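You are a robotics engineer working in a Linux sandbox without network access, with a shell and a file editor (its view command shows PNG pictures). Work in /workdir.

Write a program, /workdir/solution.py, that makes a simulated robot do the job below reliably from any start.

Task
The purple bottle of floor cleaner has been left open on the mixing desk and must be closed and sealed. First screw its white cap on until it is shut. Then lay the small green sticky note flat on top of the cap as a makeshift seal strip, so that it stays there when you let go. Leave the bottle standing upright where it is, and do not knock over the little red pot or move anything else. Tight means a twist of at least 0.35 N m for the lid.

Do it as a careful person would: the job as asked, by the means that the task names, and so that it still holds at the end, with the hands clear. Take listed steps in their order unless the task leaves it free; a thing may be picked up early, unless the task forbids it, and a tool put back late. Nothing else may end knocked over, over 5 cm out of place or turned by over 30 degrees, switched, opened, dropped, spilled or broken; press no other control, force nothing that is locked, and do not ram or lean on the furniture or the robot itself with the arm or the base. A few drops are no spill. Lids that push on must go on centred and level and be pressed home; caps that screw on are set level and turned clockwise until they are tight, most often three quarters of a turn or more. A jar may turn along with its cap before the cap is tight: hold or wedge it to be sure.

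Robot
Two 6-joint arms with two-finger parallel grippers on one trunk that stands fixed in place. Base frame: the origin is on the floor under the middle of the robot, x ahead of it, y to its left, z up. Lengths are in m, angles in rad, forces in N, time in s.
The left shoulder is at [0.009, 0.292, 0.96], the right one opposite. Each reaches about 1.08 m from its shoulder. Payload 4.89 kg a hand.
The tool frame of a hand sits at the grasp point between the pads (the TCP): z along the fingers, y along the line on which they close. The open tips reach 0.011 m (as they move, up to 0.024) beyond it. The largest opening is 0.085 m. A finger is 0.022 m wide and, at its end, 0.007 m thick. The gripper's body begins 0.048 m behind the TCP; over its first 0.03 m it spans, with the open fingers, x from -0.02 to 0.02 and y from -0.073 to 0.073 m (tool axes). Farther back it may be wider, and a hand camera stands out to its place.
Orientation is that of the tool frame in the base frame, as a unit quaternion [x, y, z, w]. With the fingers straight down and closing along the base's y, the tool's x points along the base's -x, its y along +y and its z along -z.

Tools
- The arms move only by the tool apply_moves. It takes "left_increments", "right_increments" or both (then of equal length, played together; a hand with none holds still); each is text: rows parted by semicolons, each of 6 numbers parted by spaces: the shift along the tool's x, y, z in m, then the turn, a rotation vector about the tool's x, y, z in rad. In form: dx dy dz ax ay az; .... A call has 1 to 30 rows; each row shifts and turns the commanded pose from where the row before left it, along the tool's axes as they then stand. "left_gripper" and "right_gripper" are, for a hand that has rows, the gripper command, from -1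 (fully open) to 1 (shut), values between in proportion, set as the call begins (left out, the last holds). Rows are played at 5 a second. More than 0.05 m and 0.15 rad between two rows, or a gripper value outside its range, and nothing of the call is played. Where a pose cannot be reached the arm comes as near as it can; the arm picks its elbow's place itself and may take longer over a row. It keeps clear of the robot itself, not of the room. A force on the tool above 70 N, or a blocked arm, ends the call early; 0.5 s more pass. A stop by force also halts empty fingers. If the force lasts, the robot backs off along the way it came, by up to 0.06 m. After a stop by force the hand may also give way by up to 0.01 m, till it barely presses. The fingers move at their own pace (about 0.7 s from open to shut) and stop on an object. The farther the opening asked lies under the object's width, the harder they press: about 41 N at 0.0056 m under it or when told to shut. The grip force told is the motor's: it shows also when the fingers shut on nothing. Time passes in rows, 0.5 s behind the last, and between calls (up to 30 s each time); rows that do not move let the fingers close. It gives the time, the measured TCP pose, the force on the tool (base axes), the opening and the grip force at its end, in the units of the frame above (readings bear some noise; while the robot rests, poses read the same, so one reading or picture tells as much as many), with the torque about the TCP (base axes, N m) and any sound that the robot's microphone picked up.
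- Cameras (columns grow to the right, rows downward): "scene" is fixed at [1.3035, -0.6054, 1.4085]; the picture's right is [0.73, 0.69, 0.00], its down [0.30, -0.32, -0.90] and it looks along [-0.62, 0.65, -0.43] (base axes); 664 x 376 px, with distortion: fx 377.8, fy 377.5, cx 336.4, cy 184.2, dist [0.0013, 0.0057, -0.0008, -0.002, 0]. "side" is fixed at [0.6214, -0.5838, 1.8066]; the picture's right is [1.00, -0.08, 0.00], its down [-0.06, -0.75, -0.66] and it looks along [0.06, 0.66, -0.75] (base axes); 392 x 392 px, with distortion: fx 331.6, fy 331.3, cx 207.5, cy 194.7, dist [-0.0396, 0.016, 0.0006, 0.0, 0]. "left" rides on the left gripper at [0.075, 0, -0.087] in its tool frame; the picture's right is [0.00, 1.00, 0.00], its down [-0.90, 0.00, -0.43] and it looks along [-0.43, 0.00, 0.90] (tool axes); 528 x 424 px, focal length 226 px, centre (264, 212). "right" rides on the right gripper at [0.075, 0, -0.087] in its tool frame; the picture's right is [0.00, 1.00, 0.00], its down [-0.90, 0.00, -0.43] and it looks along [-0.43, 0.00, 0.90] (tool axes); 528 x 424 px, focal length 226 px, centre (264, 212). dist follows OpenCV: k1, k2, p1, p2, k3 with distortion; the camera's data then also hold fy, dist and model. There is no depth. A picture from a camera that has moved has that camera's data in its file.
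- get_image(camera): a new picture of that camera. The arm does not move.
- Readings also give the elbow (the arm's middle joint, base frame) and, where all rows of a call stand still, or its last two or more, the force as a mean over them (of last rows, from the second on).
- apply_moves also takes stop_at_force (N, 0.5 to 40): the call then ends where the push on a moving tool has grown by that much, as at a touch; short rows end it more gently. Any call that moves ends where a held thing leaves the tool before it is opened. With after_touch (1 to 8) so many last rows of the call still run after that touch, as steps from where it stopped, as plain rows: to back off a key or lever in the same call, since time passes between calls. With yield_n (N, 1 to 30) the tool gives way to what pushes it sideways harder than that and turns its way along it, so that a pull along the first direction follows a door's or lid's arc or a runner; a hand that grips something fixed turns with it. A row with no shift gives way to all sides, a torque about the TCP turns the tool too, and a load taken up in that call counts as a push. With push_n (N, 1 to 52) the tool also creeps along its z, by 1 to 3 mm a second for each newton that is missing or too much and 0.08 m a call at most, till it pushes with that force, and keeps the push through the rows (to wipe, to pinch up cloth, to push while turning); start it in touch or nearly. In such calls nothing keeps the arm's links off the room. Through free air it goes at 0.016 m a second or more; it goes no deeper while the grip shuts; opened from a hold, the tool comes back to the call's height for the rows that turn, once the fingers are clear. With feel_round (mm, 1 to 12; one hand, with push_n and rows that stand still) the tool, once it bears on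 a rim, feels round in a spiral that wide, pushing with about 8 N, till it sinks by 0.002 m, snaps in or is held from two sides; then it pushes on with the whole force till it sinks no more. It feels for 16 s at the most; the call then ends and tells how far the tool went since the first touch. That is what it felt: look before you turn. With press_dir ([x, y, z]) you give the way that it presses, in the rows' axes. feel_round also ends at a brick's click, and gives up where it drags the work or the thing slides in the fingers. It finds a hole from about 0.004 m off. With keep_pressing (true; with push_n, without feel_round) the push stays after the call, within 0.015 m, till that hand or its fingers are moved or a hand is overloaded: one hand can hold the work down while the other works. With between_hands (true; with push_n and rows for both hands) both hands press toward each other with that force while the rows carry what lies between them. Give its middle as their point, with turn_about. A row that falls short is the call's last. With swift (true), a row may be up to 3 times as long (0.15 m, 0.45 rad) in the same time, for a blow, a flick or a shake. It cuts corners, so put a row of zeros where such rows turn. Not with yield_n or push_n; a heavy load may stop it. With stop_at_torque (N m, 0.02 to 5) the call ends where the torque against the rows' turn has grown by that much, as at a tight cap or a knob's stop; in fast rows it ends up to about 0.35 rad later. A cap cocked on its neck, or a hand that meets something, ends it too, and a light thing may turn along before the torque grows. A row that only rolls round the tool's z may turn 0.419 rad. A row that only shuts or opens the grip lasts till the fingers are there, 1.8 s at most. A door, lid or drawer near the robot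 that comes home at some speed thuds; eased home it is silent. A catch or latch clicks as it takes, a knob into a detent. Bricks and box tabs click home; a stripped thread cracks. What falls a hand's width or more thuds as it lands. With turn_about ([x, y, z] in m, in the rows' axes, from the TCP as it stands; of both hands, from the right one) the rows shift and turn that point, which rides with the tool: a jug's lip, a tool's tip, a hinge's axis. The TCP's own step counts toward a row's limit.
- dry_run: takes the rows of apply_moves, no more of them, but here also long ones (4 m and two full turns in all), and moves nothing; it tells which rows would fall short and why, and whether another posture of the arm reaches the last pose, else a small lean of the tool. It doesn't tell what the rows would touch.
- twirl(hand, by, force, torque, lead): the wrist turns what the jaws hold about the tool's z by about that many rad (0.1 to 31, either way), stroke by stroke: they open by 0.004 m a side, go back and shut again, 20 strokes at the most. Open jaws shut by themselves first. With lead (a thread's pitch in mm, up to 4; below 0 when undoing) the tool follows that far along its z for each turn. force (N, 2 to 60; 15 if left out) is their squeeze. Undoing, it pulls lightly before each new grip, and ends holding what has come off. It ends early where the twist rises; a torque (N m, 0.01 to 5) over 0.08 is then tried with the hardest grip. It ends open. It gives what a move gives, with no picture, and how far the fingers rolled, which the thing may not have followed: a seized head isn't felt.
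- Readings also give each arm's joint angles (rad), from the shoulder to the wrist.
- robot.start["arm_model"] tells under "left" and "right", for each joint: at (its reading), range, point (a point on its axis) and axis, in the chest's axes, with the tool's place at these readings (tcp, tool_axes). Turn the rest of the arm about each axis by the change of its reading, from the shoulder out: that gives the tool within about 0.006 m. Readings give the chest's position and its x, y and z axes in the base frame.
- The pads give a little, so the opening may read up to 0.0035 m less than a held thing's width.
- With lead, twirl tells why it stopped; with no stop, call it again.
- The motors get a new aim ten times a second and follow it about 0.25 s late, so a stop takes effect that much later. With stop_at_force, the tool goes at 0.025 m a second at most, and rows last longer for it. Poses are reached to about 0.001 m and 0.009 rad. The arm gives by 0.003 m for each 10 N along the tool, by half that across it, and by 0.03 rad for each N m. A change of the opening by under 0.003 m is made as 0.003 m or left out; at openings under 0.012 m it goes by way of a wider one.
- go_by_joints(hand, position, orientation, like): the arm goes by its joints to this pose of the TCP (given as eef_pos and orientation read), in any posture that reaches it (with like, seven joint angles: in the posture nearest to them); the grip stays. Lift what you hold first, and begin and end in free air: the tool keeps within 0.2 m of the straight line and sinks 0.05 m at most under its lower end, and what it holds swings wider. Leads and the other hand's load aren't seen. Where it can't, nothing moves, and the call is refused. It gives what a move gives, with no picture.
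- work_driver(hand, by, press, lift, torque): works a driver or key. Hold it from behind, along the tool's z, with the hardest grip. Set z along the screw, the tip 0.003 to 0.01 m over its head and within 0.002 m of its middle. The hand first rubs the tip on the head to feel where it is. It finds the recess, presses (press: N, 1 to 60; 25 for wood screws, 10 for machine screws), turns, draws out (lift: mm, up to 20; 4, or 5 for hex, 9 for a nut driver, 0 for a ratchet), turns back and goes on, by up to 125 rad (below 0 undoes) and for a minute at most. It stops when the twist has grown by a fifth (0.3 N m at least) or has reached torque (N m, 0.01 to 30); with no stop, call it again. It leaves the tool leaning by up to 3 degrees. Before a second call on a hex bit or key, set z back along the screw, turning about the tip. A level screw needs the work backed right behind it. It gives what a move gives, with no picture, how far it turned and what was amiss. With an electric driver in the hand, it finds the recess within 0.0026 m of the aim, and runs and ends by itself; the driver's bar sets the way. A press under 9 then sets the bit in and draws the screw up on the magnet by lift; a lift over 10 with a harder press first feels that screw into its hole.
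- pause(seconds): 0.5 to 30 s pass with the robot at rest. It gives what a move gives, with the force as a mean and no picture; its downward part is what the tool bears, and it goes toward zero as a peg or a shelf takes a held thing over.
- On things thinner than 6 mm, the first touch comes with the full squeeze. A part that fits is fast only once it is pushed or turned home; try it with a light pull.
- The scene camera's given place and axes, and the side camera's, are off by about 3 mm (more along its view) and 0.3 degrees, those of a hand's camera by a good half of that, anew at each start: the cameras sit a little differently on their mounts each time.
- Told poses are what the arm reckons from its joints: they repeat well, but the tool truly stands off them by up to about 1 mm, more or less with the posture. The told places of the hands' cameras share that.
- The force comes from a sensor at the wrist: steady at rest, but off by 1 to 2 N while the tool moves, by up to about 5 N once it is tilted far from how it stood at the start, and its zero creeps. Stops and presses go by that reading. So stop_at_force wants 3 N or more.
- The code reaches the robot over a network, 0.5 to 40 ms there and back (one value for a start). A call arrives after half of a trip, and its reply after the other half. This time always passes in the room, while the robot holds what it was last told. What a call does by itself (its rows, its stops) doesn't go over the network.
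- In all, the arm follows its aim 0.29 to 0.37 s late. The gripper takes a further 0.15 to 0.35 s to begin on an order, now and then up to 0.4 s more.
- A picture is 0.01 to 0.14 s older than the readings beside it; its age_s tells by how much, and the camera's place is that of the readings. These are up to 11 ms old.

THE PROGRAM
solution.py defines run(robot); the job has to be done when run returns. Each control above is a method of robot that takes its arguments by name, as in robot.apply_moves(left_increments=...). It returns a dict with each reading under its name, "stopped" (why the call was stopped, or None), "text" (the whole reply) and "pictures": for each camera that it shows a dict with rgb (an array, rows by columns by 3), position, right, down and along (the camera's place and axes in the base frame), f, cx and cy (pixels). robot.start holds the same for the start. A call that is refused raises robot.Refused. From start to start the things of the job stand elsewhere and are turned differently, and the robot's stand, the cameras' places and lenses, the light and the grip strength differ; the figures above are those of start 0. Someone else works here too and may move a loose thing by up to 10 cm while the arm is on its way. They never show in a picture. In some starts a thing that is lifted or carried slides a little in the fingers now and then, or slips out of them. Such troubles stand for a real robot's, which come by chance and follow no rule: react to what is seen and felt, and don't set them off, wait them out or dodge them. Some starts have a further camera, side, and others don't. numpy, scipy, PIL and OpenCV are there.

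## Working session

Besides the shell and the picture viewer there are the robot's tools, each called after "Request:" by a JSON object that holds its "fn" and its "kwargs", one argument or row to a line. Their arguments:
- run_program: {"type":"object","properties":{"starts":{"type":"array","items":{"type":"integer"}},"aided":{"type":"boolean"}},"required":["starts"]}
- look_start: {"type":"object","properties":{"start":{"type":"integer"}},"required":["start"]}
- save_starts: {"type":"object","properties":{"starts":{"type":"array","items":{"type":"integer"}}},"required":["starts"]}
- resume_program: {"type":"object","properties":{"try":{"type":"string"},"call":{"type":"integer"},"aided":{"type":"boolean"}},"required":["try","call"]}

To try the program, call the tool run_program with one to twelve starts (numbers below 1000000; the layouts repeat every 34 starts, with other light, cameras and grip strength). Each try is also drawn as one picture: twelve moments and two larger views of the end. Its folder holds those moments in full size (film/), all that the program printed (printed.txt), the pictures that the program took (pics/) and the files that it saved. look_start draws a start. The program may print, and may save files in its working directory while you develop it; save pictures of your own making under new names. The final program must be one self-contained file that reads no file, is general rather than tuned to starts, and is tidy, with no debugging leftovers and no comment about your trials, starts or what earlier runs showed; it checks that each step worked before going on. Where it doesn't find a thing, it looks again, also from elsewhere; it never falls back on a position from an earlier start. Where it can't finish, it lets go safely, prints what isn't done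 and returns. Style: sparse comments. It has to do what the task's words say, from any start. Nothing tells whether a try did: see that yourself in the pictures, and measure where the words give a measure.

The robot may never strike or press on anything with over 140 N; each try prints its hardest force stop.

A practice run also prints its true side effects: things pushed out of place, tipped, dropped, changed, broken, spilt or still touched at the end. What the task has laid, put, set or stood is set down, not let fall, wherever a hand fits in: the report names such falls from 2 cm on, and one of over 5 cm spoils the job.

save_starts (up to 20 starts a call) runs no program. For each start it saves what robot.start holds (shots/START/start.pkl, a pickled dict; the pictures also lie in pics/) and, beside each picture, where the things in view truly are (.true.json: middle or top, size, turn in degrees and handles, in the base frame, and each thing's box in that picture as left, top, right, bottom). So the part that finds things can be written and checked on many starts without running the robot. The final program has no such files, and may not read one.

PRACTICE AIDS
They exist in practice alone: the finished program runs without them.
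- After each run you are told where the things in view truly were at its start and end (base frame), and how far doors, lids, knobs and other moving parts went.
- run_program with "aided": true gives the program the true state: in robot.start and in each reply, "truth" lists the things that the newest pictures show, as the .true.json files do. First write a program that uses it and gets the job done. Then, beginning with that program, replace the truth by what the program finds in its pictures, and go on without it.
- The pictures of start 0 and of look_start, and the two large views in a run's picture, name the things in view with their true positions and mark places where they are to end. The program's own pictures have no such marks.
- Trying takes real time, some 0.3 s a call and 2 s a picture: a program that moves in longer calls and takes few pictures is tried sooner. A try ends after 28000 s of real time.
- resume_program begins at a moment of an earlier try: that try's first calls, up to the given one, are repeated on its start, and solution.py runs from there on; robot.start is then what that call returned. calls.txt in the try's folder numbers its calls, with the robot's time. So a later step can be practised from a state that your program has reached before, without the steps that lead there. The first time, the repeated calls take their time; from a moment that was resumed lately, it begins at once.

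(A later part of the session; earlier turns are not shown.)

```bash
cd /workdir && cat src/1_head.py src/3_arm.py
```

```text
"""Screws the cap onto the floor cleaner, then lays the sticky note on top of the cap.

The left hand steadies the bottle while the right one fetches the cap and screws it on.
The right hand then steadies the pot while the left one peels the note off, and pins
the note on the cap while the left one lets go.
"""
from collections import namedtuple
from contextlib import suppress
from itertools import groupby

import cv2
import numpy as np
from scipy.spatial.transform import Rotation

UP = np.array([0.0, 0.0, 1.0])
rad = np.radians

CAP_RADIUS, CAP_HEIGHT = 0.02, 0.024
NECK_RADIUS, BOTTLE_RADIUS, BOTTLE_HEIGHT = 0.017, 0.05, 0.233
NOTE_LENGTH, NOTE_WIDTH = 0.046, 0.03
POT_RADIUS, POT_HEIGHT = 0.0135, 0.05
FINGERTIP = 0.024
CEILING = 0.14  # height over the bottle's rim at which the hands travel
TIGHT, TIGHT_ENOUGH = 0.55, 0.43


class Setback(Exception):
    """A step did not work out."""


# Geometry

def unit(v):
    return np.asarray(v, float) / np.linalg.norm(v)


def level(heading):
    return np.array([np.cos(heading), np.sin(heading), 0.0])


def bearing(v):
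    return np.arctan2(v[1], v[0])


def wrap(angle):
    return (angle + np.pi) % (2 * np.pi) - np.pi


def nearest_way(axis, heading):
    """The one of an axis's two headings that is nearer to this heading."""
    return heading + wrap(2 * (axis - heading)) / 2


def cross(a, b):
    return np.array([a[1] * b[2] - a[2] * b[1], a[2] * b[0] - a[0] * b[2], a[0] * b[1] - a[1] * b[0]])


def turn(axis, angle):
    x, y, z = axis
    k = np.array([[0, -z, y], [z, 0, -x], [-y, x, 0]])
    return np.eye(3) + np.sin(angle) * k + (1 - np.cos(angle)) * k @ k


def angle_about(axis, a, b):
    return np.arctan2(axis @ cross(a, b), a @ b - (a @ axis) * (b @ axis))


def aim(heading, dip, roll=0.0):
    """Tool axes for fingers along heading, dip below level. Unrolled, the camera is on top."""
    z = level(heading) * np.cos(dip) - UP * np.sin(dip)
    y = level(heading - np.pi / 2)
    return np.column_stack([cross(y, z), y, z]) @ turn(UP, roll)


def rings(*sections, n=48):
    around = np.array([level(a) for a in np.arange(n) * 2 * np.pi / n])
    return np.vstack([around * radius + UP * height for radius, height in sections])


def grid(middle, span, step):
    axes = [m + np.arange(-round(s / step), round(s / step) + 1) * step for m, s in zip(middle, span)]
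    return np.stack(np.meshgrid(*axes), -1).reshape(-1, 3).astype(np.float32)


# Arms

class Chain:
    """Kinematics of one six-joint arm."""

    JOINTS = [0, 1, 3, 4, 5, 6]

    def __init__(self, start, side):
        model = start['arm_model'][side]
        chest, origin = np.array(start['chest axes']).T, np.array(start['chest position'])
        self.q0, self.limits = np.array(model['at'])[self.JOINTS], np.array(model['range'])[self.JOINTS]
        self.points = np.array(model['point'])[self.JOINTS] @ chest.T + origin
        self.axes = np.array([unit(chest @ a) for a in np.array(model['axis'])[self.JOINTS]])
        self.p0 = chest @ model['tcp'] + origin
        self.R0 = Rotation.from_matrix(chest @ np.array(model['tool_axes']).T).as_matrix()
        self.base, normal = self.points[0], self.axes[1]
        self.tool = (self.p0 - self.points[4]) @ self.R0[:, 2]
        wrist = self.p0 - self.tool * self.R0[:, 2]
        self.drop = (wrist - self.points[4]) @ self.axes[4]
        self.offset = (wrist - self.base) @ normal
        self.upper, self.fore = (v - (v @ normal) * normal for v in np.diff(self.points[1:4], axis=0))

    def pose(self, q):
        R, t = np.eye(3), np.zeros(3)
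        for axis, point, angle in zip(self.axes, self.points, q - self.q0):
            r = turn(axis, angle)
            R, t = R @ r, t + R @ (point - r @ point)
        return R @ self.p0 + t, R @ self.R0

    def solve(self, p, R, flipped, spare=0.001):
        """Joint angles for a pose, or None if it is not within reach with so much to spare."""
        axes, z, z0 = self.axes, R[:, 2], self.R0[:, 2]
        wrist = p - self.tool * z - self.base
        span = np.hypot(*wrist[:2])
        if span < abs(self.offset) + 0.05:
            return None
        normal = level(bearing(wrist) + np.arccos(self.offset / span))
        fifth = cross(normal, z)
        if np.linalg.norm(fifth) < 0.12 + 15 * spare:
            return None
        fifth = unit(fifth) * np.sign(cross(axes[1], z0) @ axes[4]) * (-1 if flipped else 1)
        d = np.zeros(6)
        d[0] = angle_about(axes[0], axes[1], normal)
        frame = turn(axes[0], d[0])
        target = frame.T @ (wrist - self.drop * fifth)
        target -= (target @ axes[1]) * axes[1]
        a, b, c = (np.linalg.norm(v) for v in (self.upper, self.fore, target))
        if not abs(a - b) < c < a + b - spare:
            return None
        d[2] = np.arccos((c * c - a * a - b * b) / (2 * a * b)) - angle_about(axes[1], self.upper, self.fore)
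        d[1] = angle_about(axes[1], self.upper + turn(axes[1], d[2]) @ self.fore, target)
        frame = frame @ turn(axes[1], d[1] + d[2])
        for i, before, after in ((3, axes[4], fifth), (4, z0, z), (5, self.R0[:, 0], R[:, 0])):
            d[i] = angle_about(axes[i], before, frame.T @ after)
            frame = frame @ turn(axes[i], d[i])
        middle = self.limits.mean(1)
        q = wrap(self.q0 + d - middle) + middle
        return q if np.all(np.abs(q - middle) < np.ptp(self.limits, axis=1) / 2 - 10 * spare) else None


class Grasp(namedtuple('Grasp', 'point ahead heading dip roll flipped', defaults=(0.0, False))):
    """A hand pose that has a point on its axis, so far ahead of the TCP."""

    # Spheres round the hand: x, y, z in tool axes and radius.
    HAND = np.array([[0, s * y, z, r] for s in (-1, 1) for y, z, r in
                     ((0.024, 0.01, 0.012), (0.032, -0.025, 0.016), (0.048, -0.065, 0.02))]
                    + [[x, 0, -0.11, 0.03] for x in (-0.06, 0.06)]
                    + [[0, 0, z, r] for z, r in ((-0.11, 0.045), (-0.17, 0.045), (-0.25, 0.065))])

    def pose(self, back=0.0, up=0.0):
        R = aim(self.heading, self.dip, self.roll)
        return self.point - self.ahead * R[:, 2] - back * level(self.heading) + up * UP, R

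    def clearance(self, axis, radius):
        """Room between the hand, on its way in, and an upright cylinder."""
        centres = np.array([p + self.HAND[:, :3] @ R.T for p, R in map(self.pose, (0, 0.04, 0.08, 0.12))])
        return np.min(np.linalg.norm((centres - axis)[..., :2], axis=2) - self.HAND[:, 3]) - radius


class Arm:
    def __init__(self, robot, side):
        self.robot, self.side, self.other = robot, side, None
        self.chain = Chain(robot.start, side)
        self.read(robot.start)
        self.home = self.goal = self.p, self.R

    def read(self, reply):
        def value(name):
            return np.array(reply[f'{self.side}_{name}'])

        self.p, self.R = value('eef_pos'), Rotation.from_quat(value('orientation')).as_matrix()
        self.force = value('mean force' if f'{self.side}_mean force' in reply else 'ft_force')
        self.torque, self.gap, self.grip = value('ft_torque'), float(value('finger_gap')), value('gripper_force')
        self.q = value('joint angles')[Chain.JOINTS]
        self.flipped = self.q[4] * self.chain.q0[4] < 0

    def update(self, reply):
        for arm in (self, self.other):
            arm.read(reply)
            arm.goal = arm.p, arm.R

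    def play(self, poses, gap=None, may_stop=False, **options):
        """Follows the poses; tells whether it got to the last one."""
        if gap is not None:
            options[f'{self.side}_gripper'] = float(np.clip(1 - gap / 0.0425, -1, 1))
        while poses:
            batch = [self.goal] + poses[:30]
            rows = [np.r_[R.T @ (p1 - p), Rotation.from_matrix(R.T @ R1).as_rotvec()]
                    for (p, R), (p1, R1) in zip(batch, batch[1:])]
            options[f'{self.side}_increments'] = '; '.join(' '.join(f'{v:.6f}' for v in row) for row in rows)
            reply = self.robot.apply_moves(**options)
            self.update(reply)
            trouble = reply['stopped']
            if any('out of reach' in key for key in reply) and np.linalg.norm(self.p - batch[-1][0]) > 0.004:
                trouble = trouble or 'fell short of its place'
            if trouble and f'({self.other.side} hand): the held thing left' in trouble:
                poses = poses[np.argmin([np.abs(p - self.p).sum() + np.abs(R - self.R).sum() for p, R in batch[1:]]):]
                continue
            if trouble and not may_stop:
                raise Setback(f'the {self.side} hand {trouble}')
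            if trouble:
                return False
            if 'push_n' not in options:
                self.goal = batch[-1]
            poses = poses[30:]
        return True

    def line(self, p, R=None, step=0.04, rest=0, **options):
        p0, R0 = self.goal
        spin = Rotation.from_matrix(R0.T @ (R0 if R is None else R)).as_rotvec()
        n = int(np.ceil(max(1, np.linalg.norm(p - p0) / step, np.linalg.norm(spin) / 0.12)))
        poses = [(p0 + (p - p0) * t, R0 @ Rotation.from_rotvec(spin * t).as_matrix()) for t in np.arange(1, n + 1) / n]
        return self.play(poses + poses[-1:] * rest, **options)

    def shift(self, by, **options):
        return self.line(self.goal[0] + by, **options)

    def wait(self, rows=2, **options):
        return self.play([self.goal] * rows, **options)

    def jaws(self, gap):
        self.wait(1, gap=gap, may_stop=True)

    def press(self, newtons, rows, **options):
        self.wait(rows, push_n=newtons, press_dir=(-self.goal[1][2]).tolist(), may_stop=True, **options)

    def travel(self, p, R, flipped=False, **options):
        """Goes through free air, joint by joint."""
        q = self.chain.solve(p, R, flipped)
        if q is None:
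            raise Setback(f'the {self.side} hand cannot reach its place')
        if flipped != self.flipped:
            self.update(self.robot.go_by_joints(hand=self.side, position=p.tolist(), like=np.insert(q, 2, 0).tolist(),
                                                orientation=Rotation.from_matrix(R).as_quat().tolist()))
        else:
            n = int(np.abs(q - self.q).sum() / 0.015) + 2
            poses = [self.goal]
            for pose in map(self.chain.pose, np.linspace(self.q, q, n)):
                p0, R0 = poses[-1]
                if np.linalg.norm(pose[0] - p0) > 0.03 or Rotation.from_matrix(R0.T @ pose[1]).magnitude() > 0.1:
                    poses.append(pose)
            self.play(poses[1:])
        self.line(p, R, **options)

    def reaches(self, grasp, *standoffs):
        """Whether the grasp and these standoffs from it lie within one sweep of the wrist."""
        joints = [self.chain.solve(*grasp.pose(*s), grasp.flipped, 0.006) for s in ((0, 0),) + standoffs]
        return all(q is not None for q in joints) and np.ptp([q[5] for q in joints]) < 2

    def look(self):
        return View(self.robot.get_image(camera=self.side)['pictures'][self.side])

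    def look_from(self, p, R, **options):
        self.line(p, R, rest=2, **options)
        self.goal = self.p, self.R
        return self.look()
```

```bash
cd /workdir && cat -n src/4_job.py | sed -n 1,330p
```

```text
     1	# The job
     2	
     3	Sighting = namedtuple('Sighting', 'shape pose grasp view')
     4	
     5	
     6	class Job:
     7	    def __init__(self, robot):
     8	        self.robot = robot
     9	        self.left, self.right = Arm(robot, 'left'), Arm(robot, 'right')
    10	        self.left.other, self.right.other = self.right, self.left
    11	        self.fixed_cameras = [name for name in robot.start['pictures'] if name not in ('left', 'right')]
    12	        self.rim = self.cap = self.note = None
    13	        self.hold = self.cap_rest = self.steady = self.pinch = None
    14	        self.turned, self.misses = 0.0, 0
    15	        self.undone = ['the cap is not on the bottle', 'the cap is not tight', 'the note is not on the cap']
    16	
    17	    @property
    18	    def ceiling(self):
    19	        return self.rim[2] + CEILING
    20	
    21	    def run(self):
    22	        self.survey()
    23	        self.retry(self.hold_bottle, self.release_bottle)
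    24	        self.retry(self.put_cap_on, self.set_cap_aside, tries=10)
    25	        self.undone.pop(0)
    26	        self.retry(self.screw_cap, self.leave_cap, tries=2)
    27	        self.undone.pop(0)
    28	        self.leave_cap()
    29	        self.release_bottle()
    30	        self.retry(self.move_note, self.leave_note)
    31	        self.undone.pop(0)
    32	
    33	    def retry(self, step, back_out, tries=4):
    34	        for left in reversed(range(tries)):
    35	            try:
    36	                return step()
    37	            except (Setback, self.robot.Refused) as trouble:
    38	                print(f'Setback: {trouble}')
    39	                self.attempt(back_out)
    40	                if not left:
    41	                    raise
    42	
    43	    def attempt(self, step):
    44	        with suppress(Setback, self.robot.Refused):
    45	            step()
    46	
    47	    def give_up(self):
    48	        if self.hold:
    49	            for step in (self.put_note_back, self.leave_cap, self.release_bottle):
    50	                self.attempt(step)
    51	
    52	    # Finding things
    53	
    54	    def survey(self):
    55	        views = [View(picture) for picture in self.robot.start['pictures'].values()]
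    56	        room = grid((0.75, 0, 1.05), (0.5, 0.9, 0.25), 0.01)
    57	        hint = search(views, NECK, room, 2)[0]
    58	        for swing, dip in ((0, 55), (-35, 50), (35, 50), (0, 80)):
    59	            for arm in (self.left, self.right):
    60	                base = arm.chain.base
    61	                heading = rad(swing) + bearing((arm.home[0] if hint is None else hint) - base)
    62	                if arm.chain.solve(arm.home[0], aim(heading, rad(dip), np.pi), False) is not None:
    63	                    arm.travel(arm.home[0], aim(heading, rad(dip), np.pi), rest=2)
    64	                    views.append(arm.look())
    65	            self.rim = spot(views, [NECK], room)
    66	            if self.rim is not None:
    67	                self.note = spot(views, [NOTE], layer(self.rim[2] - BOTTLE_HEIGHT + POT_HEIGHT + 0.015, 0.036))
    68	            if self.rim is not None and self.note is not None:
    69	                desk = self.note[2] - POT_HEIGHT
    70	                self.rim[2] = desk + BOTTLE_HEIGHT
    71	                self.cap = spot(views, [CAP, LYING_CAP], layer(desk + CAP_HEIGHT / 2, 0.006))
    72	                if self.cap is not None:
    73	                    return
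    74	        missing = [t.name for t, at in ((NECK, self.rim), (CAP, self.cap), (NOTE, self.note)) if at is None]
    75	        raise Setback(f'cannot find the {" or the ".join(missing)}')
    76	
    77	    def find_again(self, arm, shapes, last):
    78	        """Searches the whole desk, with the fixed cameras and from several places above it."""
    79	        views = [View(self.robot.get_image(camera=name)['pictures'][name]) for name in self.fixed_cameras]
    80	        self.rise(arm)
    81	        p, R = arm.goal
    82	        aside = cross(UP, level(bearing(R[:, 2])))
    83	        for offset in (0, -0.1, 0.1):
    84	            place = p + offset * aside + UP * abs(offset) / 2
    85	            if arm.chain.solve(place, R, arm.flipped) is not None:
    86	                arm.travel(place, R, arm.flipped, rest=2)
    87	                views.append(arm.look())
    88	                found = spot(views, shapes, layer(last[2], 0.024 if shapes[0] is NECK else 0.006))
    89	                if found is not None:
    90	                    return np.r_[found[:2], last[2:]]
    91	        raise Setback(f'cannot find the {shapes[0].name}')
    92	
    93	    def close_in(self, arm, shapes, pose, plan, far, near, gap, height_sd):
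    94	        """Brings a hand to a standoff from a thing, measuring it from two places on the way."""
    95	        above, turns = True, 0
    96	        for _ in range(6):
    97	            grasp = plan(pose)
    98	            if above:
    99	                self.rise(arm)
   100	                arm.travel(*grasp.pose(far[0], self.ceiling - grasp.point[2]), grasp.flipped, gap=gap)
   101	            views = [arm.look_from(*grasp.pose(*far))]
   102	            _, seen, share = recognise(views, shapes, pose, 0.05, height_sd)
   103	            if share < 0.55:
   104	                pose, above = self.find_again(arm, shapes, pose), True
   105	                continue
   106	            better = plan(seen)
   107	            veers = turns < 2 and abs(wrap(better.heading - grasp.heading)) > 0.12
   108	            above, turns = veers or np.linalg.norm(seen[:3] - pose[:3]) > 0.03, turns + veers
   109	            grasp, pose = grasp._replace(point=better.point), seen
   110	            if above:
   111	                continue
   112	            views.append(arm.look_from(*grasp.pose(*near)))
   113	            shape, seen, share = recognise(views, shapes, pose, 0.025, height_sd)
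   114	            if share > 0.5:
   115	                return Sighting(shape, seen, grasp._replace(point=plan(seen).point), views[-1])
   116	        raise Setback(f'cannot get a clear look at the {shapes[0].name}')
   117	
   118	    def rise(self, arm, back=0.0, over=CEILING):
   119	        """Draws the hand back and takes it up above the bottle, flattening it if it is steep."""
   120	        def nearest(places, R):
   121	            return next((p for p in places if arm.chain.solve(p, R, arm.flipped, 0.006) is not None), places[-1])
   122	
   123	        if arm.p[2] > self.rim[2] + over - 0.03:
   124	            return
   125	        away, inward = -level(bearing(arm.R[:, 2])), level(bearing(arm.chain.base - arm.p))
   126	        if back:
   127	            arm.line(nearest([arm.p + d * (away + UP / 5) for d in (back, back / 2)], arm.R), step=0.025)
   128	        R = turn(cross(UP, away), max(np.arcsin(-arm.R[2, 2]) - rad(30), 0)) @ arm.R
   129	        above = np.r_[arm.p[:2], self.rim[2] + over] + 0.03 * away
   130	        arm.line(nearest([above + d * inward for d in (0, 0.03, -0.03, 0.06, -0.06, 0.1)], R), R)
   131	
   132	    def choose(self, arm, grasps, merit, *standoffs):
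   133	        for grasp in sorted(grasps, key=merit, reverse=True):
   134	            if arm.reaches(grasp, *standoffs):
   135	                return grasp
   136	        raise Setback(f'the {arm.side} hand cannot reach its place')
   137	
   138	    # The bottle
   139	
   140	    def hold_bottle(self):
   141	        left = self.left
   142	
   143	        def plan(pose):
   144	            self.rim = pose[:3]
   145	            return Grasp(self.rim - UP * 0.036, 0.004, bearing(self.rim - left.chain.base) - rad(8), rad(17), np.pi)
   146	
   147	        self.hold = self.close_in(left, [NECK], self.rim, plan, (0.145, 0.17), (0.075, 0.04), 0.085, 0.005).grasp
   148	        left.line(*self.hold.pose(0.048, 0.015))
   149	        left.line(*self.hold.pose(), step=0.01, stop_at_force=5)
   150	        for gap in np.arange(0.073, 0.04, -0.0031):
   151	            left.jaws(gap)
   152	            if left.grip > 8:
   153	                left.jaws(left.gap)
   154	                return left.press(7, 8, keep_pressing=True)
   155	        raise Setback('the left hand missed the bottle')
   156	
   157	    def clamp_bottle(self):
   158	        """A hard grip slowly turns the oval bottle, so it is kept for the last stroke."""
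   159	        self.left.jaws(0)
   160	        self.left.press(20, 8, keep_pressing=True)
   161	
   162	    def release_bottle(self):
   163	        left = self.left
   164	        if left.p[2] < self.rim[2]:
   165	            left.shift(UP * 0.008, gap=0.085, may_stop=True)
   166	            left.jaws(0.085)
   167	            self.rise(left, 0.09)
   168	
   169	    # The cap
   170	
   171	    def cap_grasp(self, centre, heading):
   172	        return Grasp(centre + UP * 0.0075, 0.008, heading, rad(28))
   173	
   174	    def turning_range(self, centre, *standoffs):
   175	        """The right hand's headings at the start and the end of a clockwise stroke that spares the left hand."""
   176	        def reached(degrees):
   177	            return self.right.reaches(self.cap_grasp(centre, self.hold.heading + rad(degrees)), *standoffs)
   178	
   179	        apart = max((list(span) for ok, span in groupby(range(55, 118), reached) if ok), key=len, default=None)
   180	        if not apart:
   181	            raise Setback('the right hand cannot reach the neck')
   182	        end = max(apart[0], apart[-1] - 44, min(65, apart[-1] - 9))
   183	        return self.hold.heading + rad([apart[-1], end])
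   184	
   185	    def seat_heading(self):
   186	        return self.turning_range(self.rim, (0, 0.026), (0.035, 0.04), (0.11, 0.005), (0.11, CEILING))[0]
   187	
   188	    def sight_neck(self):
   189	        right, start = self.right, self.seat_heading()
   190	
   191	        def plan(pose):
   192	            return self.cap_grasp(pose[:3], start)
   193	
   194	        self.rim = self.close_in(right, [NECK], self.rim, plan, (0.11, 0.005), (0.045, 0.03), 0.065, 0.004).pose[:3]
   195	        self.rise(right, 0.03)
   196	
   197	    def put_cap_on(self):
   198	        right = self.right
   199	        self.sight_neck()
   200	        held_at, start = self.left.p, self.seat_heading()
   201	        grasp = self.find_cap(start)
   202	        in_hand = self.pick_cap(grasp)
   203	        self.rise(right, over=0.06)
   204	        rim = self.rim + (self.left.p - held_at) * [1, 1, 0]
   205	        right.travel(*self.cap_grasp(rim, start).pose(0.035, 0.04), rest=2)
   206	        seen, share = measure([right.look()], CAP, right.p + right.R @ in_hand, 0.012, 0.002)
   207	        if share < 0.35 or not self.holds_cap():
   208	            raise Setback('the cap is not properly in the hand')
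   209	        self.seat_cap(rim, seen[:3] - right.p)
   210	
   211	    def room_for(self, grasp):
   212	        return min(grasp.clearance(self.rim, BOTTLE_RADIUS), 0.05) + min(grasp.clearance(self.note, NOTE_LENGTH / 2), 0.02)
   213	
   214	    def find_cap(self, heading):
   215	        """A grasp on the cap, which is first stood the right way up if it has tumbled."""
   216	        def plan(pose):
   217	            self.cap = pose[:3]
   218	            grasps = [self.cap_grasp(self.cap, h) for h in heading + rad(np.arange(-120, 90, 3))]
   219	            return self.choose(self.right, grasps, lambda g: self.room_for(g) - 0.01 * abs(g.heading - heading),
   220	                               (-0.005, 0), (0.12, 0.08), (0.12, 0.36), (0.03, 0.27))
   221	
   222	        end_on = False
   223	        for _ in range(8):
   224	            seen = self.close_in(self.right, [CAP, LYING_CAP], self.cap, plan, (0.115, 0.08), (0.045, 0.024), 0.065, 0.005)
   225	            if seen.shape is CAP:
   226	                if not seen.view.hollow(self.cap + UP * CAP_HEIGHT / 2, UP):
   227	                    return seen.grasp
   228	                heading, end_on = self.lay_cap_over(seen.grasp), True
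   229	            elif end_on or abs(np.cos(seen.pose[3] - seen.grasp.heading)) > 0.6:
   230	                self.tip_cap(seen)
   231	            else:
   232	                heading, end_on = nearest_way(seen.pose[3], bearing(self.cap - self.right.chain.base)), True
   233	        raise Setback('the cap does not stand the right way up')
   234	
   235	    def pick_cap(self, grasp):
   236	        """Lifts the cap and tells where its middle is in the tool frame."""
   237	        right = self.right
   238	        right.line(*grasp.pose(), step=0.01, stop_at_force=6)
   239	        right.jaws(0)
   240	        self.cap_rest = grasp
   241	        if not self.holds_cap():
   242	            raise Setback('the right hand missed the cap')
   243	        in_hand = right.R.T @ (self.cap - right.p)
   244	        right.shift(UP * 0.04, step=0.02)
   245	        return in_hand
   246	
   247	    def lay_cap_over(self, grasp):
   248	        """Half a roll of the dipped hand takes an upturned cap onto its side. Tells the heading of its axis."""
   249	        def merit(g):
   250	            too_far = max(np.linalg.norm((g.point - right.chain.base)[:2]) - 0.93, 0)
   251	            detour = 0.01 * abs(g.heading - grasp.heading) + 0.05 * np.linalg.norm(g.point - self.cap)
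   252	            return self.room_for(g) - 0.3 * too_far - detour
   253	
   254	        right, inward = self.right, level(bearing(self.note[:3] - self.cap))
   255	        grasps = [Grasp(self.cap + UP * 0.01 + shift * inward, 0.008, h, rad(52), np.pi)
   256	                  for h in grasp.heading + rad(np.arange(-50, 51, 10)) for shift in (0, 0.04, 0.08, 0.12)]
   257	        down = self.choose(right, grasps, merit, (0, -0.008), (0, 0.08))
   258	        self.pick_cap(grasp)
   259	        right.line(*grasp.pose(0, 0.08))
   260	        right.travel(*down.pose(0, 0.08))
   261	        self.cap_rest = down
   262	        right.line(*down.pose(0, 0.012), step=0.02)
   263	        right.line(*down.pose(0, -0.008), step=0.003, stop_at_force=4, may_stop=True)
   264	        right.jaws(0.055)
   265	        self.cap = np.r_[down.point[:2], self.cap[2]]
   266	        right.line(*down.pose(0.04, 0.06), step=0.02)
   267	        return down.heading
   268	
   269	    def tip_cap(self, seen):
   270	        """Sweeps a fingertip up the closed end of a lying cap, so that it tips onto its open end."""
   271	        def at(heading, dip, along):
   272	            return Grasp(middle + along * stroke + UP * 0.012 * np.cos(dip), FINGERTIP, heading, dip)
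   273	
   274	        def merit(g):
   275	            overhang = np.cos(g.dip) * abs(level(g.heading) @ axis)
   276	            return min(self.room_for(g), self.room_for(at(g.heading, g.dip, 0.018)), 0.05) - 0.06 * overhang
   277	
   278	        right, axis = self.right, level(seen.pose[3])
   279	        middle = self.cap + UP * (CAP_RADIUS - CAP_HEIGHT / 2)
   280	        facing = axis * np.sign(axis @ (seen.view.at - middle))
   281	        stroke = facing if seen.view.hollow(middle + facing * CAP_HEIGHT / 2, facing) else -facing
   282	        grasps = [at(h, dip, -0.04) for h in seen.grasp.heading + rad(np.arange(-60, 61, 10))
   283	                  for dip in rad([35, 45, 55, 65, 75]) if right.reaches(at(h, dip, 0.018), (0, 0.05))]
   284	        finger = self.choose(right, grasps, merit, (0, 0.06))
   285	        p, R = finger.pose()
   286	        right.shift(UP * 0.04, gap=0)
   287	        right.travel(p + UP * 0.06, R)
   288	        right.line(p, step=0.008, stop_at_force=5)
   289	        right.shift(-UP * 0.03, step=0.003, stop_at_force=4, may_stop=True)
   290	        on_desk = right.p - UP * 0.011 * (np.cos(finger.dip) + R[:, 2] @ stroke)
   291	        for along, up in ((0.01, 0.02), (0.025, 0.035), (0.04, 0.038), (0.065, 0.04)):
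   292	            right.line(on_desk + along * stroke + up * UP, step=0.003, stop_at_force=8)
   293	        self.cap = self.cap + 0.03 * stroke
   294	        right.shift(UP * 0.03)
   295	
   296	    def holds_cap(self):
   297	        return abs(self.right.gap - 2 * CAP_RADIUS) < 0.006
   298	
   299	    def seat_cap(self, rim, offset):
   300	        right = self.right
   301	        for spiral in (5, 9):
   302	            right.line(rim + UP * 0.026 - offset, step=0.015, rest=2)
   303	            right.shift(-UP * 0.023, step=0.003, stop_at_force=5, may_stop=True)
   304	            if (right.p + offset - rim)[2] > 0.013:
   305	                right.press(10, 3, feel_round=spiral)
   306	            if (right.p + offset - rim)[2] < 0.016 and self.holds_cap():
   307	                right.jaws(0.055)
   308	                self.cap, self.turned = right.p + offset, 0.0
   309	                return self.sight_cap(rim + UP * 0.009)
   310	            right.shift(UP * 0.012, step=0.01)
   311	        raise Setback('the cap does not go onto the neck')
   312	
   313	    def sight_cap(self, guess):
   314	        seen, share = measure([self.right.look()], CAP, guess, 0.012, 0.0015)
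   315	        if share < 0.45 or abs(seen[2] - guess[2]) > 0.006:
   316	            raise Setback('the cap is not seen on the neck')
   317	        self.cap = seen[:3]
   318	
   319	    def set_cap_aside(self):
   320	        right = self.right
   321	        if self.holds_cap():
   322	            right.shift(UP * 0.03)
   323	            if right.p[2] > self.rim[2]:
   324	                right.travel(*self.cap_rest.pose(0.03, right.p[2] - self.cap_rest.point[2]))
   325	            right.line(*self.cap_rest.pose(0, 0.02))
   326	            right.line(*self.cap_rest.pose(0, -0.005), step=0.005, stop_at_force=4, may_stop=True)
   327	        self.leave_cap()
   328	
   329	    def leave_cap(self):
   330	        self.right.jaws(0.06)
```

```bash
cd /workdir && cat -n src/4_job.py | sed -n 330,700p
```

```text
   330	        self.right.jaws(0.06)
   331	        self.rise(self.right, 0.08)
   332	
   333	    def screw_cap(self):
   334	        right, (start, end) = self.right, self.turning_range(self.cap, (0.08, 0.05))
   335	        twist, firm, clamped = 0.0, 0, False
   336	
   337	        def sweep(a, b, sink=0.0, n=3):
   338	            poses = [self.cap_grasp(self.cap, h).pose(0, -sink) for h in np.linspace(a, b, n + 1)[1:]]
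   339	            return right.play(poses + poses[-1:] * 2, may_stop=True)
   340	
   341	        def load():
   342	            return np.r_[right.force, right.torque]
   343	
   344	        if right.p[2] > self.cap[2] + 0.05:
   345	            right.travel(*self.cap_grasp(self.cap, start).pose(0.08, 0.05))
   346	            right.line(*self.cap_grasp(self.cap, start).pose(0.06, 0.015))
   347	        right.line(*self.cap_grasp(self.cap, start).pose(), step=0.02, rest=2)
   348	        idle_start = load()
   349	        sweep(start, end, n=8)
   350	        # The open hand may brush the other one at the end of the stroke.
   351	        while np.linalg.norm(right.force - idle_start[:3]) > 3.5 and start - end > rad(9):
   352	            end += rad(3)
   353	            right.line(*self.cap_grasp(self.cap, end).pose(), rest=2)
   354	        while self.turned < rad(560):
   355	            idle_end = load()
   356	            right.line(*self.cap_grasp(self.cap, end).pose())
   357	            sweep(end, start, n=int((start - end) / 0.11) + 1)
   358	            self.sight_cap(np.r_[self.cap[:2], self.rim[2] + 0.009 - 0.0007 * self.turned])
   359	            right.line(*self.cap_grasp(self.cap, start).pose(), rest=2)
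   360	            idle_start = load()
   361	            right.jaws(0)
   362	            if not self.holds_cap():
   363	                raise Setback('the right hand missed the cap')
   364	            heading = start
   365	            while heading > end + 1e-3:
   366	                if not clamped and (twist > 0.2 or self.turned > rad(215)):
   367	                    self.clamp_bottle()
   368	                    clamped = True
   369	                step = min(heading - end, rad(10 if twist < 0.13 else 4))
   370	                sweep(heading, heading - step, 0.002)
   371	                heading, self.turned = heading - step, self.turned + step
   372	                felt = load() - idle_start - (idle_end - idle_start) * (start - heading) / (start - end)
   373	                twist = max((felt[3:] + cross(right.p - self.cap, felt[:3]))[2], twist - 0.05); _note(f"{np.degrees(self.turned):.0f}:{twist:.2f}", end=" ")
   374	                firm = firm + 1 if twist > TIGHT_ENOUGH else 0
   375	                if twist > TIGHT or firm > 3:
   376	                    if self.turned < rad(150):
   377	                        raise Setback('the cap jams before it is down')
   378	                    return
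   379	            right.jaws(0.055)
   380	            right.line(*self.cap_grasp(self.cap, end).pose(), rest=2)
   381	        raise Setback('the cap does not get tight')
   382	
   383	    # The note
   384	
   385	    def pinch_heading(self, pose):
   386	        return nearest_way(pose[3], bearing(pose[:3] - self.left.chain.base) - rad(20))
   387	
   388	    def plan_pinch(self, pose):
   389	        self.note, heading = pose, self.pinch_heading(pose)
   390	        point = pose[:3] - 0.0155 * level(heading) + UP * 0.0015
   391	        if self.steady:
   392	            heading = min(heading, self.steady.heading - rad(72))
   393	        grasps = [Grasp(point, FINGERTIP, h, rad(21), -np.pi / 2, True) for h in heading + rad(np.arange(-30, 31, 3))]
   394	        return self.choose(self.left, grasps, lambda g: -abs(g.heading - heading), (0.06, 0.11), (0.07, 0.33))
   395	
   396	    def plan_steady(self, pose):
   397	        self.note, across = pose, self.pinch_heading(pose) + np.pi / 2
   398	        point = pose[:3] - UP * (POT_HEIGHT - 0.0135)
   399	        grasps = [Grasp(point + 0.006 * level(h), 0.022, h, rad(24)) for h in across + rad(np.arange(-30, 33, 3))]
   400	        return self.choose(self.right, grasps, lambda g: min(g.clearance(self.rim, BOTTLE_RADIUS), 0.015)
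   401	                           - 0.005 * abs(g.heading - across), (0.1, 0.09), (0.1, 0.36))
   402	
   403	    def move_note(self):
   404	        if not self.pinch:
   405	            self.take_note()
   406	        self.lay_note()
   407	
   408	    def take_note(self):
   409	        left, self.steady = self.left, None
   410	        for arm in (self.right, left):
   411	            if not arm.flipped:
   412	                arm.travel(*arm.home)
   413	        if len(self.note) < 4:
   414	            self.note = np.r_[self.note, bearing(self.note - left.chain.base) - rad(20)]
   415	        self.close_in(left, [NOTE], self.note, self.plan_pinch, (0.07, 0.13), (0.05, 0.07), 0.019, 0.004)
   416	        if self.plan_steady(self.note).clearance(self.rim, BOTTLE_RADIUS) > 0:
   417	            self.peel_note()
   418	        else:
   419	            self.flick_note()
   420	
   421	    def pinch_note(self, plan):
   422	        left = self.left
   423	        views = [left.look_from(*plan(self.note).pose(*standoff)) for standoff in ((0.06, 0.11), (0.035, 0.04))]
   424	        seen, share = measure(views, NOTE, self.note, 0.012, 0.003)
   425	        if share < 0.5:
   426	            raise Setback('cannot get a clear look at the note')
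   427	        ray = unit(seen[:3] - views[-1].at)
   428	        if self.steady:
   429	            # The right fingers centre the pot, which tells the note's distance better than the camera can.
   430	            across = self.right.R[:, 1]
   431	            seen[:3] += ray * np.clip((self.right.p - seen[:3]) @ across / (ray @ across), -0.007, 0.007)
   432	            _note('      fixed', (seen[:3] - (_true(NOTE) or [0])[0]) * 1000)
   433	        seen[:3] += ray * 0.002 * self.misses
   434	        pinch = plan(seen)
   435	        left.line(*pinch.pose(0.02))
   436	        left.line(*pinch.pose(), step=0.005, rest=1, stop_at_force=5, may_stop=True)
   437	        left.jaws(0)
   438	        self.pinch = pinch
   439	        return level(pinch.heading)
   440	
   441	    def peel_note(self):
   442	        """The note sticks to the light pot, so the right hand holds the pot down."""
   443	        left, right = self.left, self.right
   444	        left.shift(UP * 0.05 - 0.05 * level(bearing(left.R[:, 2])))
   445	        self.steady = self.close_in(right, [NOTE], self.note, self.plan_steady, (0.1, 0.09), (0.05, 0.01), 0.045, 0.004).grasp
   446	        right.line(*self.steady.pose(), step=0.01, stop_at_force=6)
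   447	        right.jaws(2 * POT_RADIUS - 0.004)
   448	        if abs(right.gap - 2 * POT_RADIUS) > 0.003:
   449	            raise Setback('the right hand missed the pot')
   450	        ahead = self.pinch_note(self.plan_pinch)
   451	        left.shift(UP * 0.02, step=0.004)
   452	        left.shift(UP * 0.02 - 0.02 * ahead, step=0.02)
   453	        right.jaws(0.045)
   454	        self.rise(right, 0.08)
   455	
   456	    def flick_note(self):
   457	        """With no room for the right hand, a short tug leaves the pot behind."""
   458	        def plan(pose):
   459	            self.note, heading = pose, self.pinch_heading(pose) + rad(35)
   460	            return Grasp(pose[:3] - 0.0175 * level(heading), FINGERTIP, heading, rad(20), -np.pi / 2, True)
   461	
   462	        ahead = self.pinch_note(plan)
   463	        self.left.shift(UP * 0.004 - 0.012 * ahead, step=0.007, rest=2)
   464	        for _ in range(3):
   465	            self.left.shift(UP * 0.008, rest=2)
   466	
   467	    def lay_note(self):
   468	        left, right, pinch = self.left, self.right, self.pinch
   469	        overhang = turn(UP, -pinch.heading) @ (self.note[:3] - pinch.point) * [1, 1, 0]
   470	        self.cap = np.r_[self.cap[:2], self.rim[2] + 0.006]
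   471	
   472	        def plan_pin(pose):
   473	            self.cap = pose[:3]
   474	            grasps = [Grasp(self.cap + UP * (CAP_HEIGHT / 2 + 0.01) + 0.005 * level(h), FINGERTIP, h, rad(dip))
   475	                      for h in self.hold.heading + rad(np.arange(45, 126, 2)) for dip in (30, 25, 20)]
   476	            return self.choose(right, grasps, lambda g: g.dip - abs(g.heading - self.hold.heading - rad(85)),
   477	                               (-0.005, 0.025), (0.09, 0.03), (0.09, 0.12))
   478	
   479	        pin = self.close_in(right, [CAP], self.cap, plan_pin, (0.09, 0.02), (0.045, 0.045), 0.06, 0.003).grasp
   480	        top = self.cap + UP * CAP_HEIGHT / 2
   481	        grasps = [Grasp(top + UP * 0.009 - turn(UP, h) @ overhang, FINGERTIP, h, rad(dip), -np.pi / 2, True)
   482	                  for h in pin.heading - rad(np.arange(70, 100, 2)) for dip in (0, 4, 8, 12)]
   483	        lay = self.choose(left, grasps, lambda g: g.dip - 0.2 * abs(g.heading - pin.heading + rad(85)),
   484	                          (-0.006, 0.02), (0.08, 0.04))
   485	        left.shift(UP * max(top[2] + 0.06 - left.p[2], 0) - 0.03 * level(bearing(left.R[:, 2])))
   486	        left.travel(*lay.pose(0.03, 0.035), True)
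   487	        left.line(*lay.pose(0, 0.012), rest=2)
   488	        held = NOTE._replace(hull=NOTE.hull @ turn((0, 1, 0), -lay.dip), cut=(-0.008, -1, -1),
   489	                             yaws=lay.heading + rad(np.arange(-50, 51, 10)))
   490	        seen, share = measure([right.look()], held, top + UP * (0.021 - overhang[0] * np.tan(lay.dip)), 0.02, 0.002)
   491	        if share < 0.5 and left.gap < 0.0002:
   492	            self.pinch, self.misses = None, self.misses + 1
   493	            raise Setback('the note is not in the hand')
   494	        off_centre = np.clip((top - seen[:3]) * [1, 1, 0], -0.01, 0.01) * (share >= 0.5) + 0.002 * level(lay.heading)
   495	        left.line(*lay._replace(point=lay.point + off_centre).pose(), step=0.004, stop_at_force=4, may_stop=True)
   496	        self.pin_note(pin._replace(point=pin.point + 0.003 * level(lay.heading)))
   497	        view = right.look_from(*pin.pose(0.04, 0.04), gap=0.06)
   498	        seen, share = measure([view], NOTE, top, 0.03, 0.002)
   499	        if share < 0.4 or np.linalg.norm((seen[:3] - top)[:2]) > 0.015:
   500	            raise Setback('the note is not seen on the cap')
   501	        self.pinch = None
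   502	        self.rise(right, 0.05)
   503	
   504	    def pin_note(self, pin):
   505	        """The glue clings to the lower finger, so the right fingertip keeps the note down as the left hand leaves."""
   506	        left, right = self.left, self.right
   507	        right.line(*pin.pose(0, 0.02), gap=0, rest=3)
   508	        right.shift(-UP * 0.03, step=0.003, stop_at_force=4, may_stop=True)
   509	        right.press(7, 4, keep_pressing=True)
   510	        left.shift(UP * 0.005, gap=0.012, step=0.002, rest=2)
   511	        left.shift(-0.03 * level(bearing(left.R[:, 2])), step=0.006)
   512	        self.rise(left, 0.06)
   513	        right.shift(UP * 0.02, step=0.007)
   514	
   515	    def leave_note(self):
   516	        self.left.jaws(0 if self.pinch else 0.015)
   517	        self.right.jaws(max(self.right.gap, 0.045))
   518	        for arm in (self.left, self.right):
   519	            self.rise(arm, 0.07)
   520	
   521	    def put_note_back(self):
   522	        left = self.left
   523	        if self.pinch:
   524	            left.travel(*self.pinch.pose(0.03, self.ceiling - self.pinch.point[2]), True)
   525	            left.line(*self.pinch.pose(0, 0.02))
   526	            left.line(*self.pinch.pose(), step=0.004, stop_at_force=4, may_stop=True)
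   527	            left.jaws(0.015)
   528	            self.rise(left, 0.05)
   529	
   530	
   531	def run(robot):
   532	    job = Job(robot)
   533	    try:
   534	        job.run()
   535	    except (Setback, robot.Refused) as trouble:
   536	        job.give_up()
   537	        print(f'Not done: {"; ".join(job.undone)} ({trouble}).')
   538	    else:
   539	        print('The cap is tight and the note lies on it.')
```

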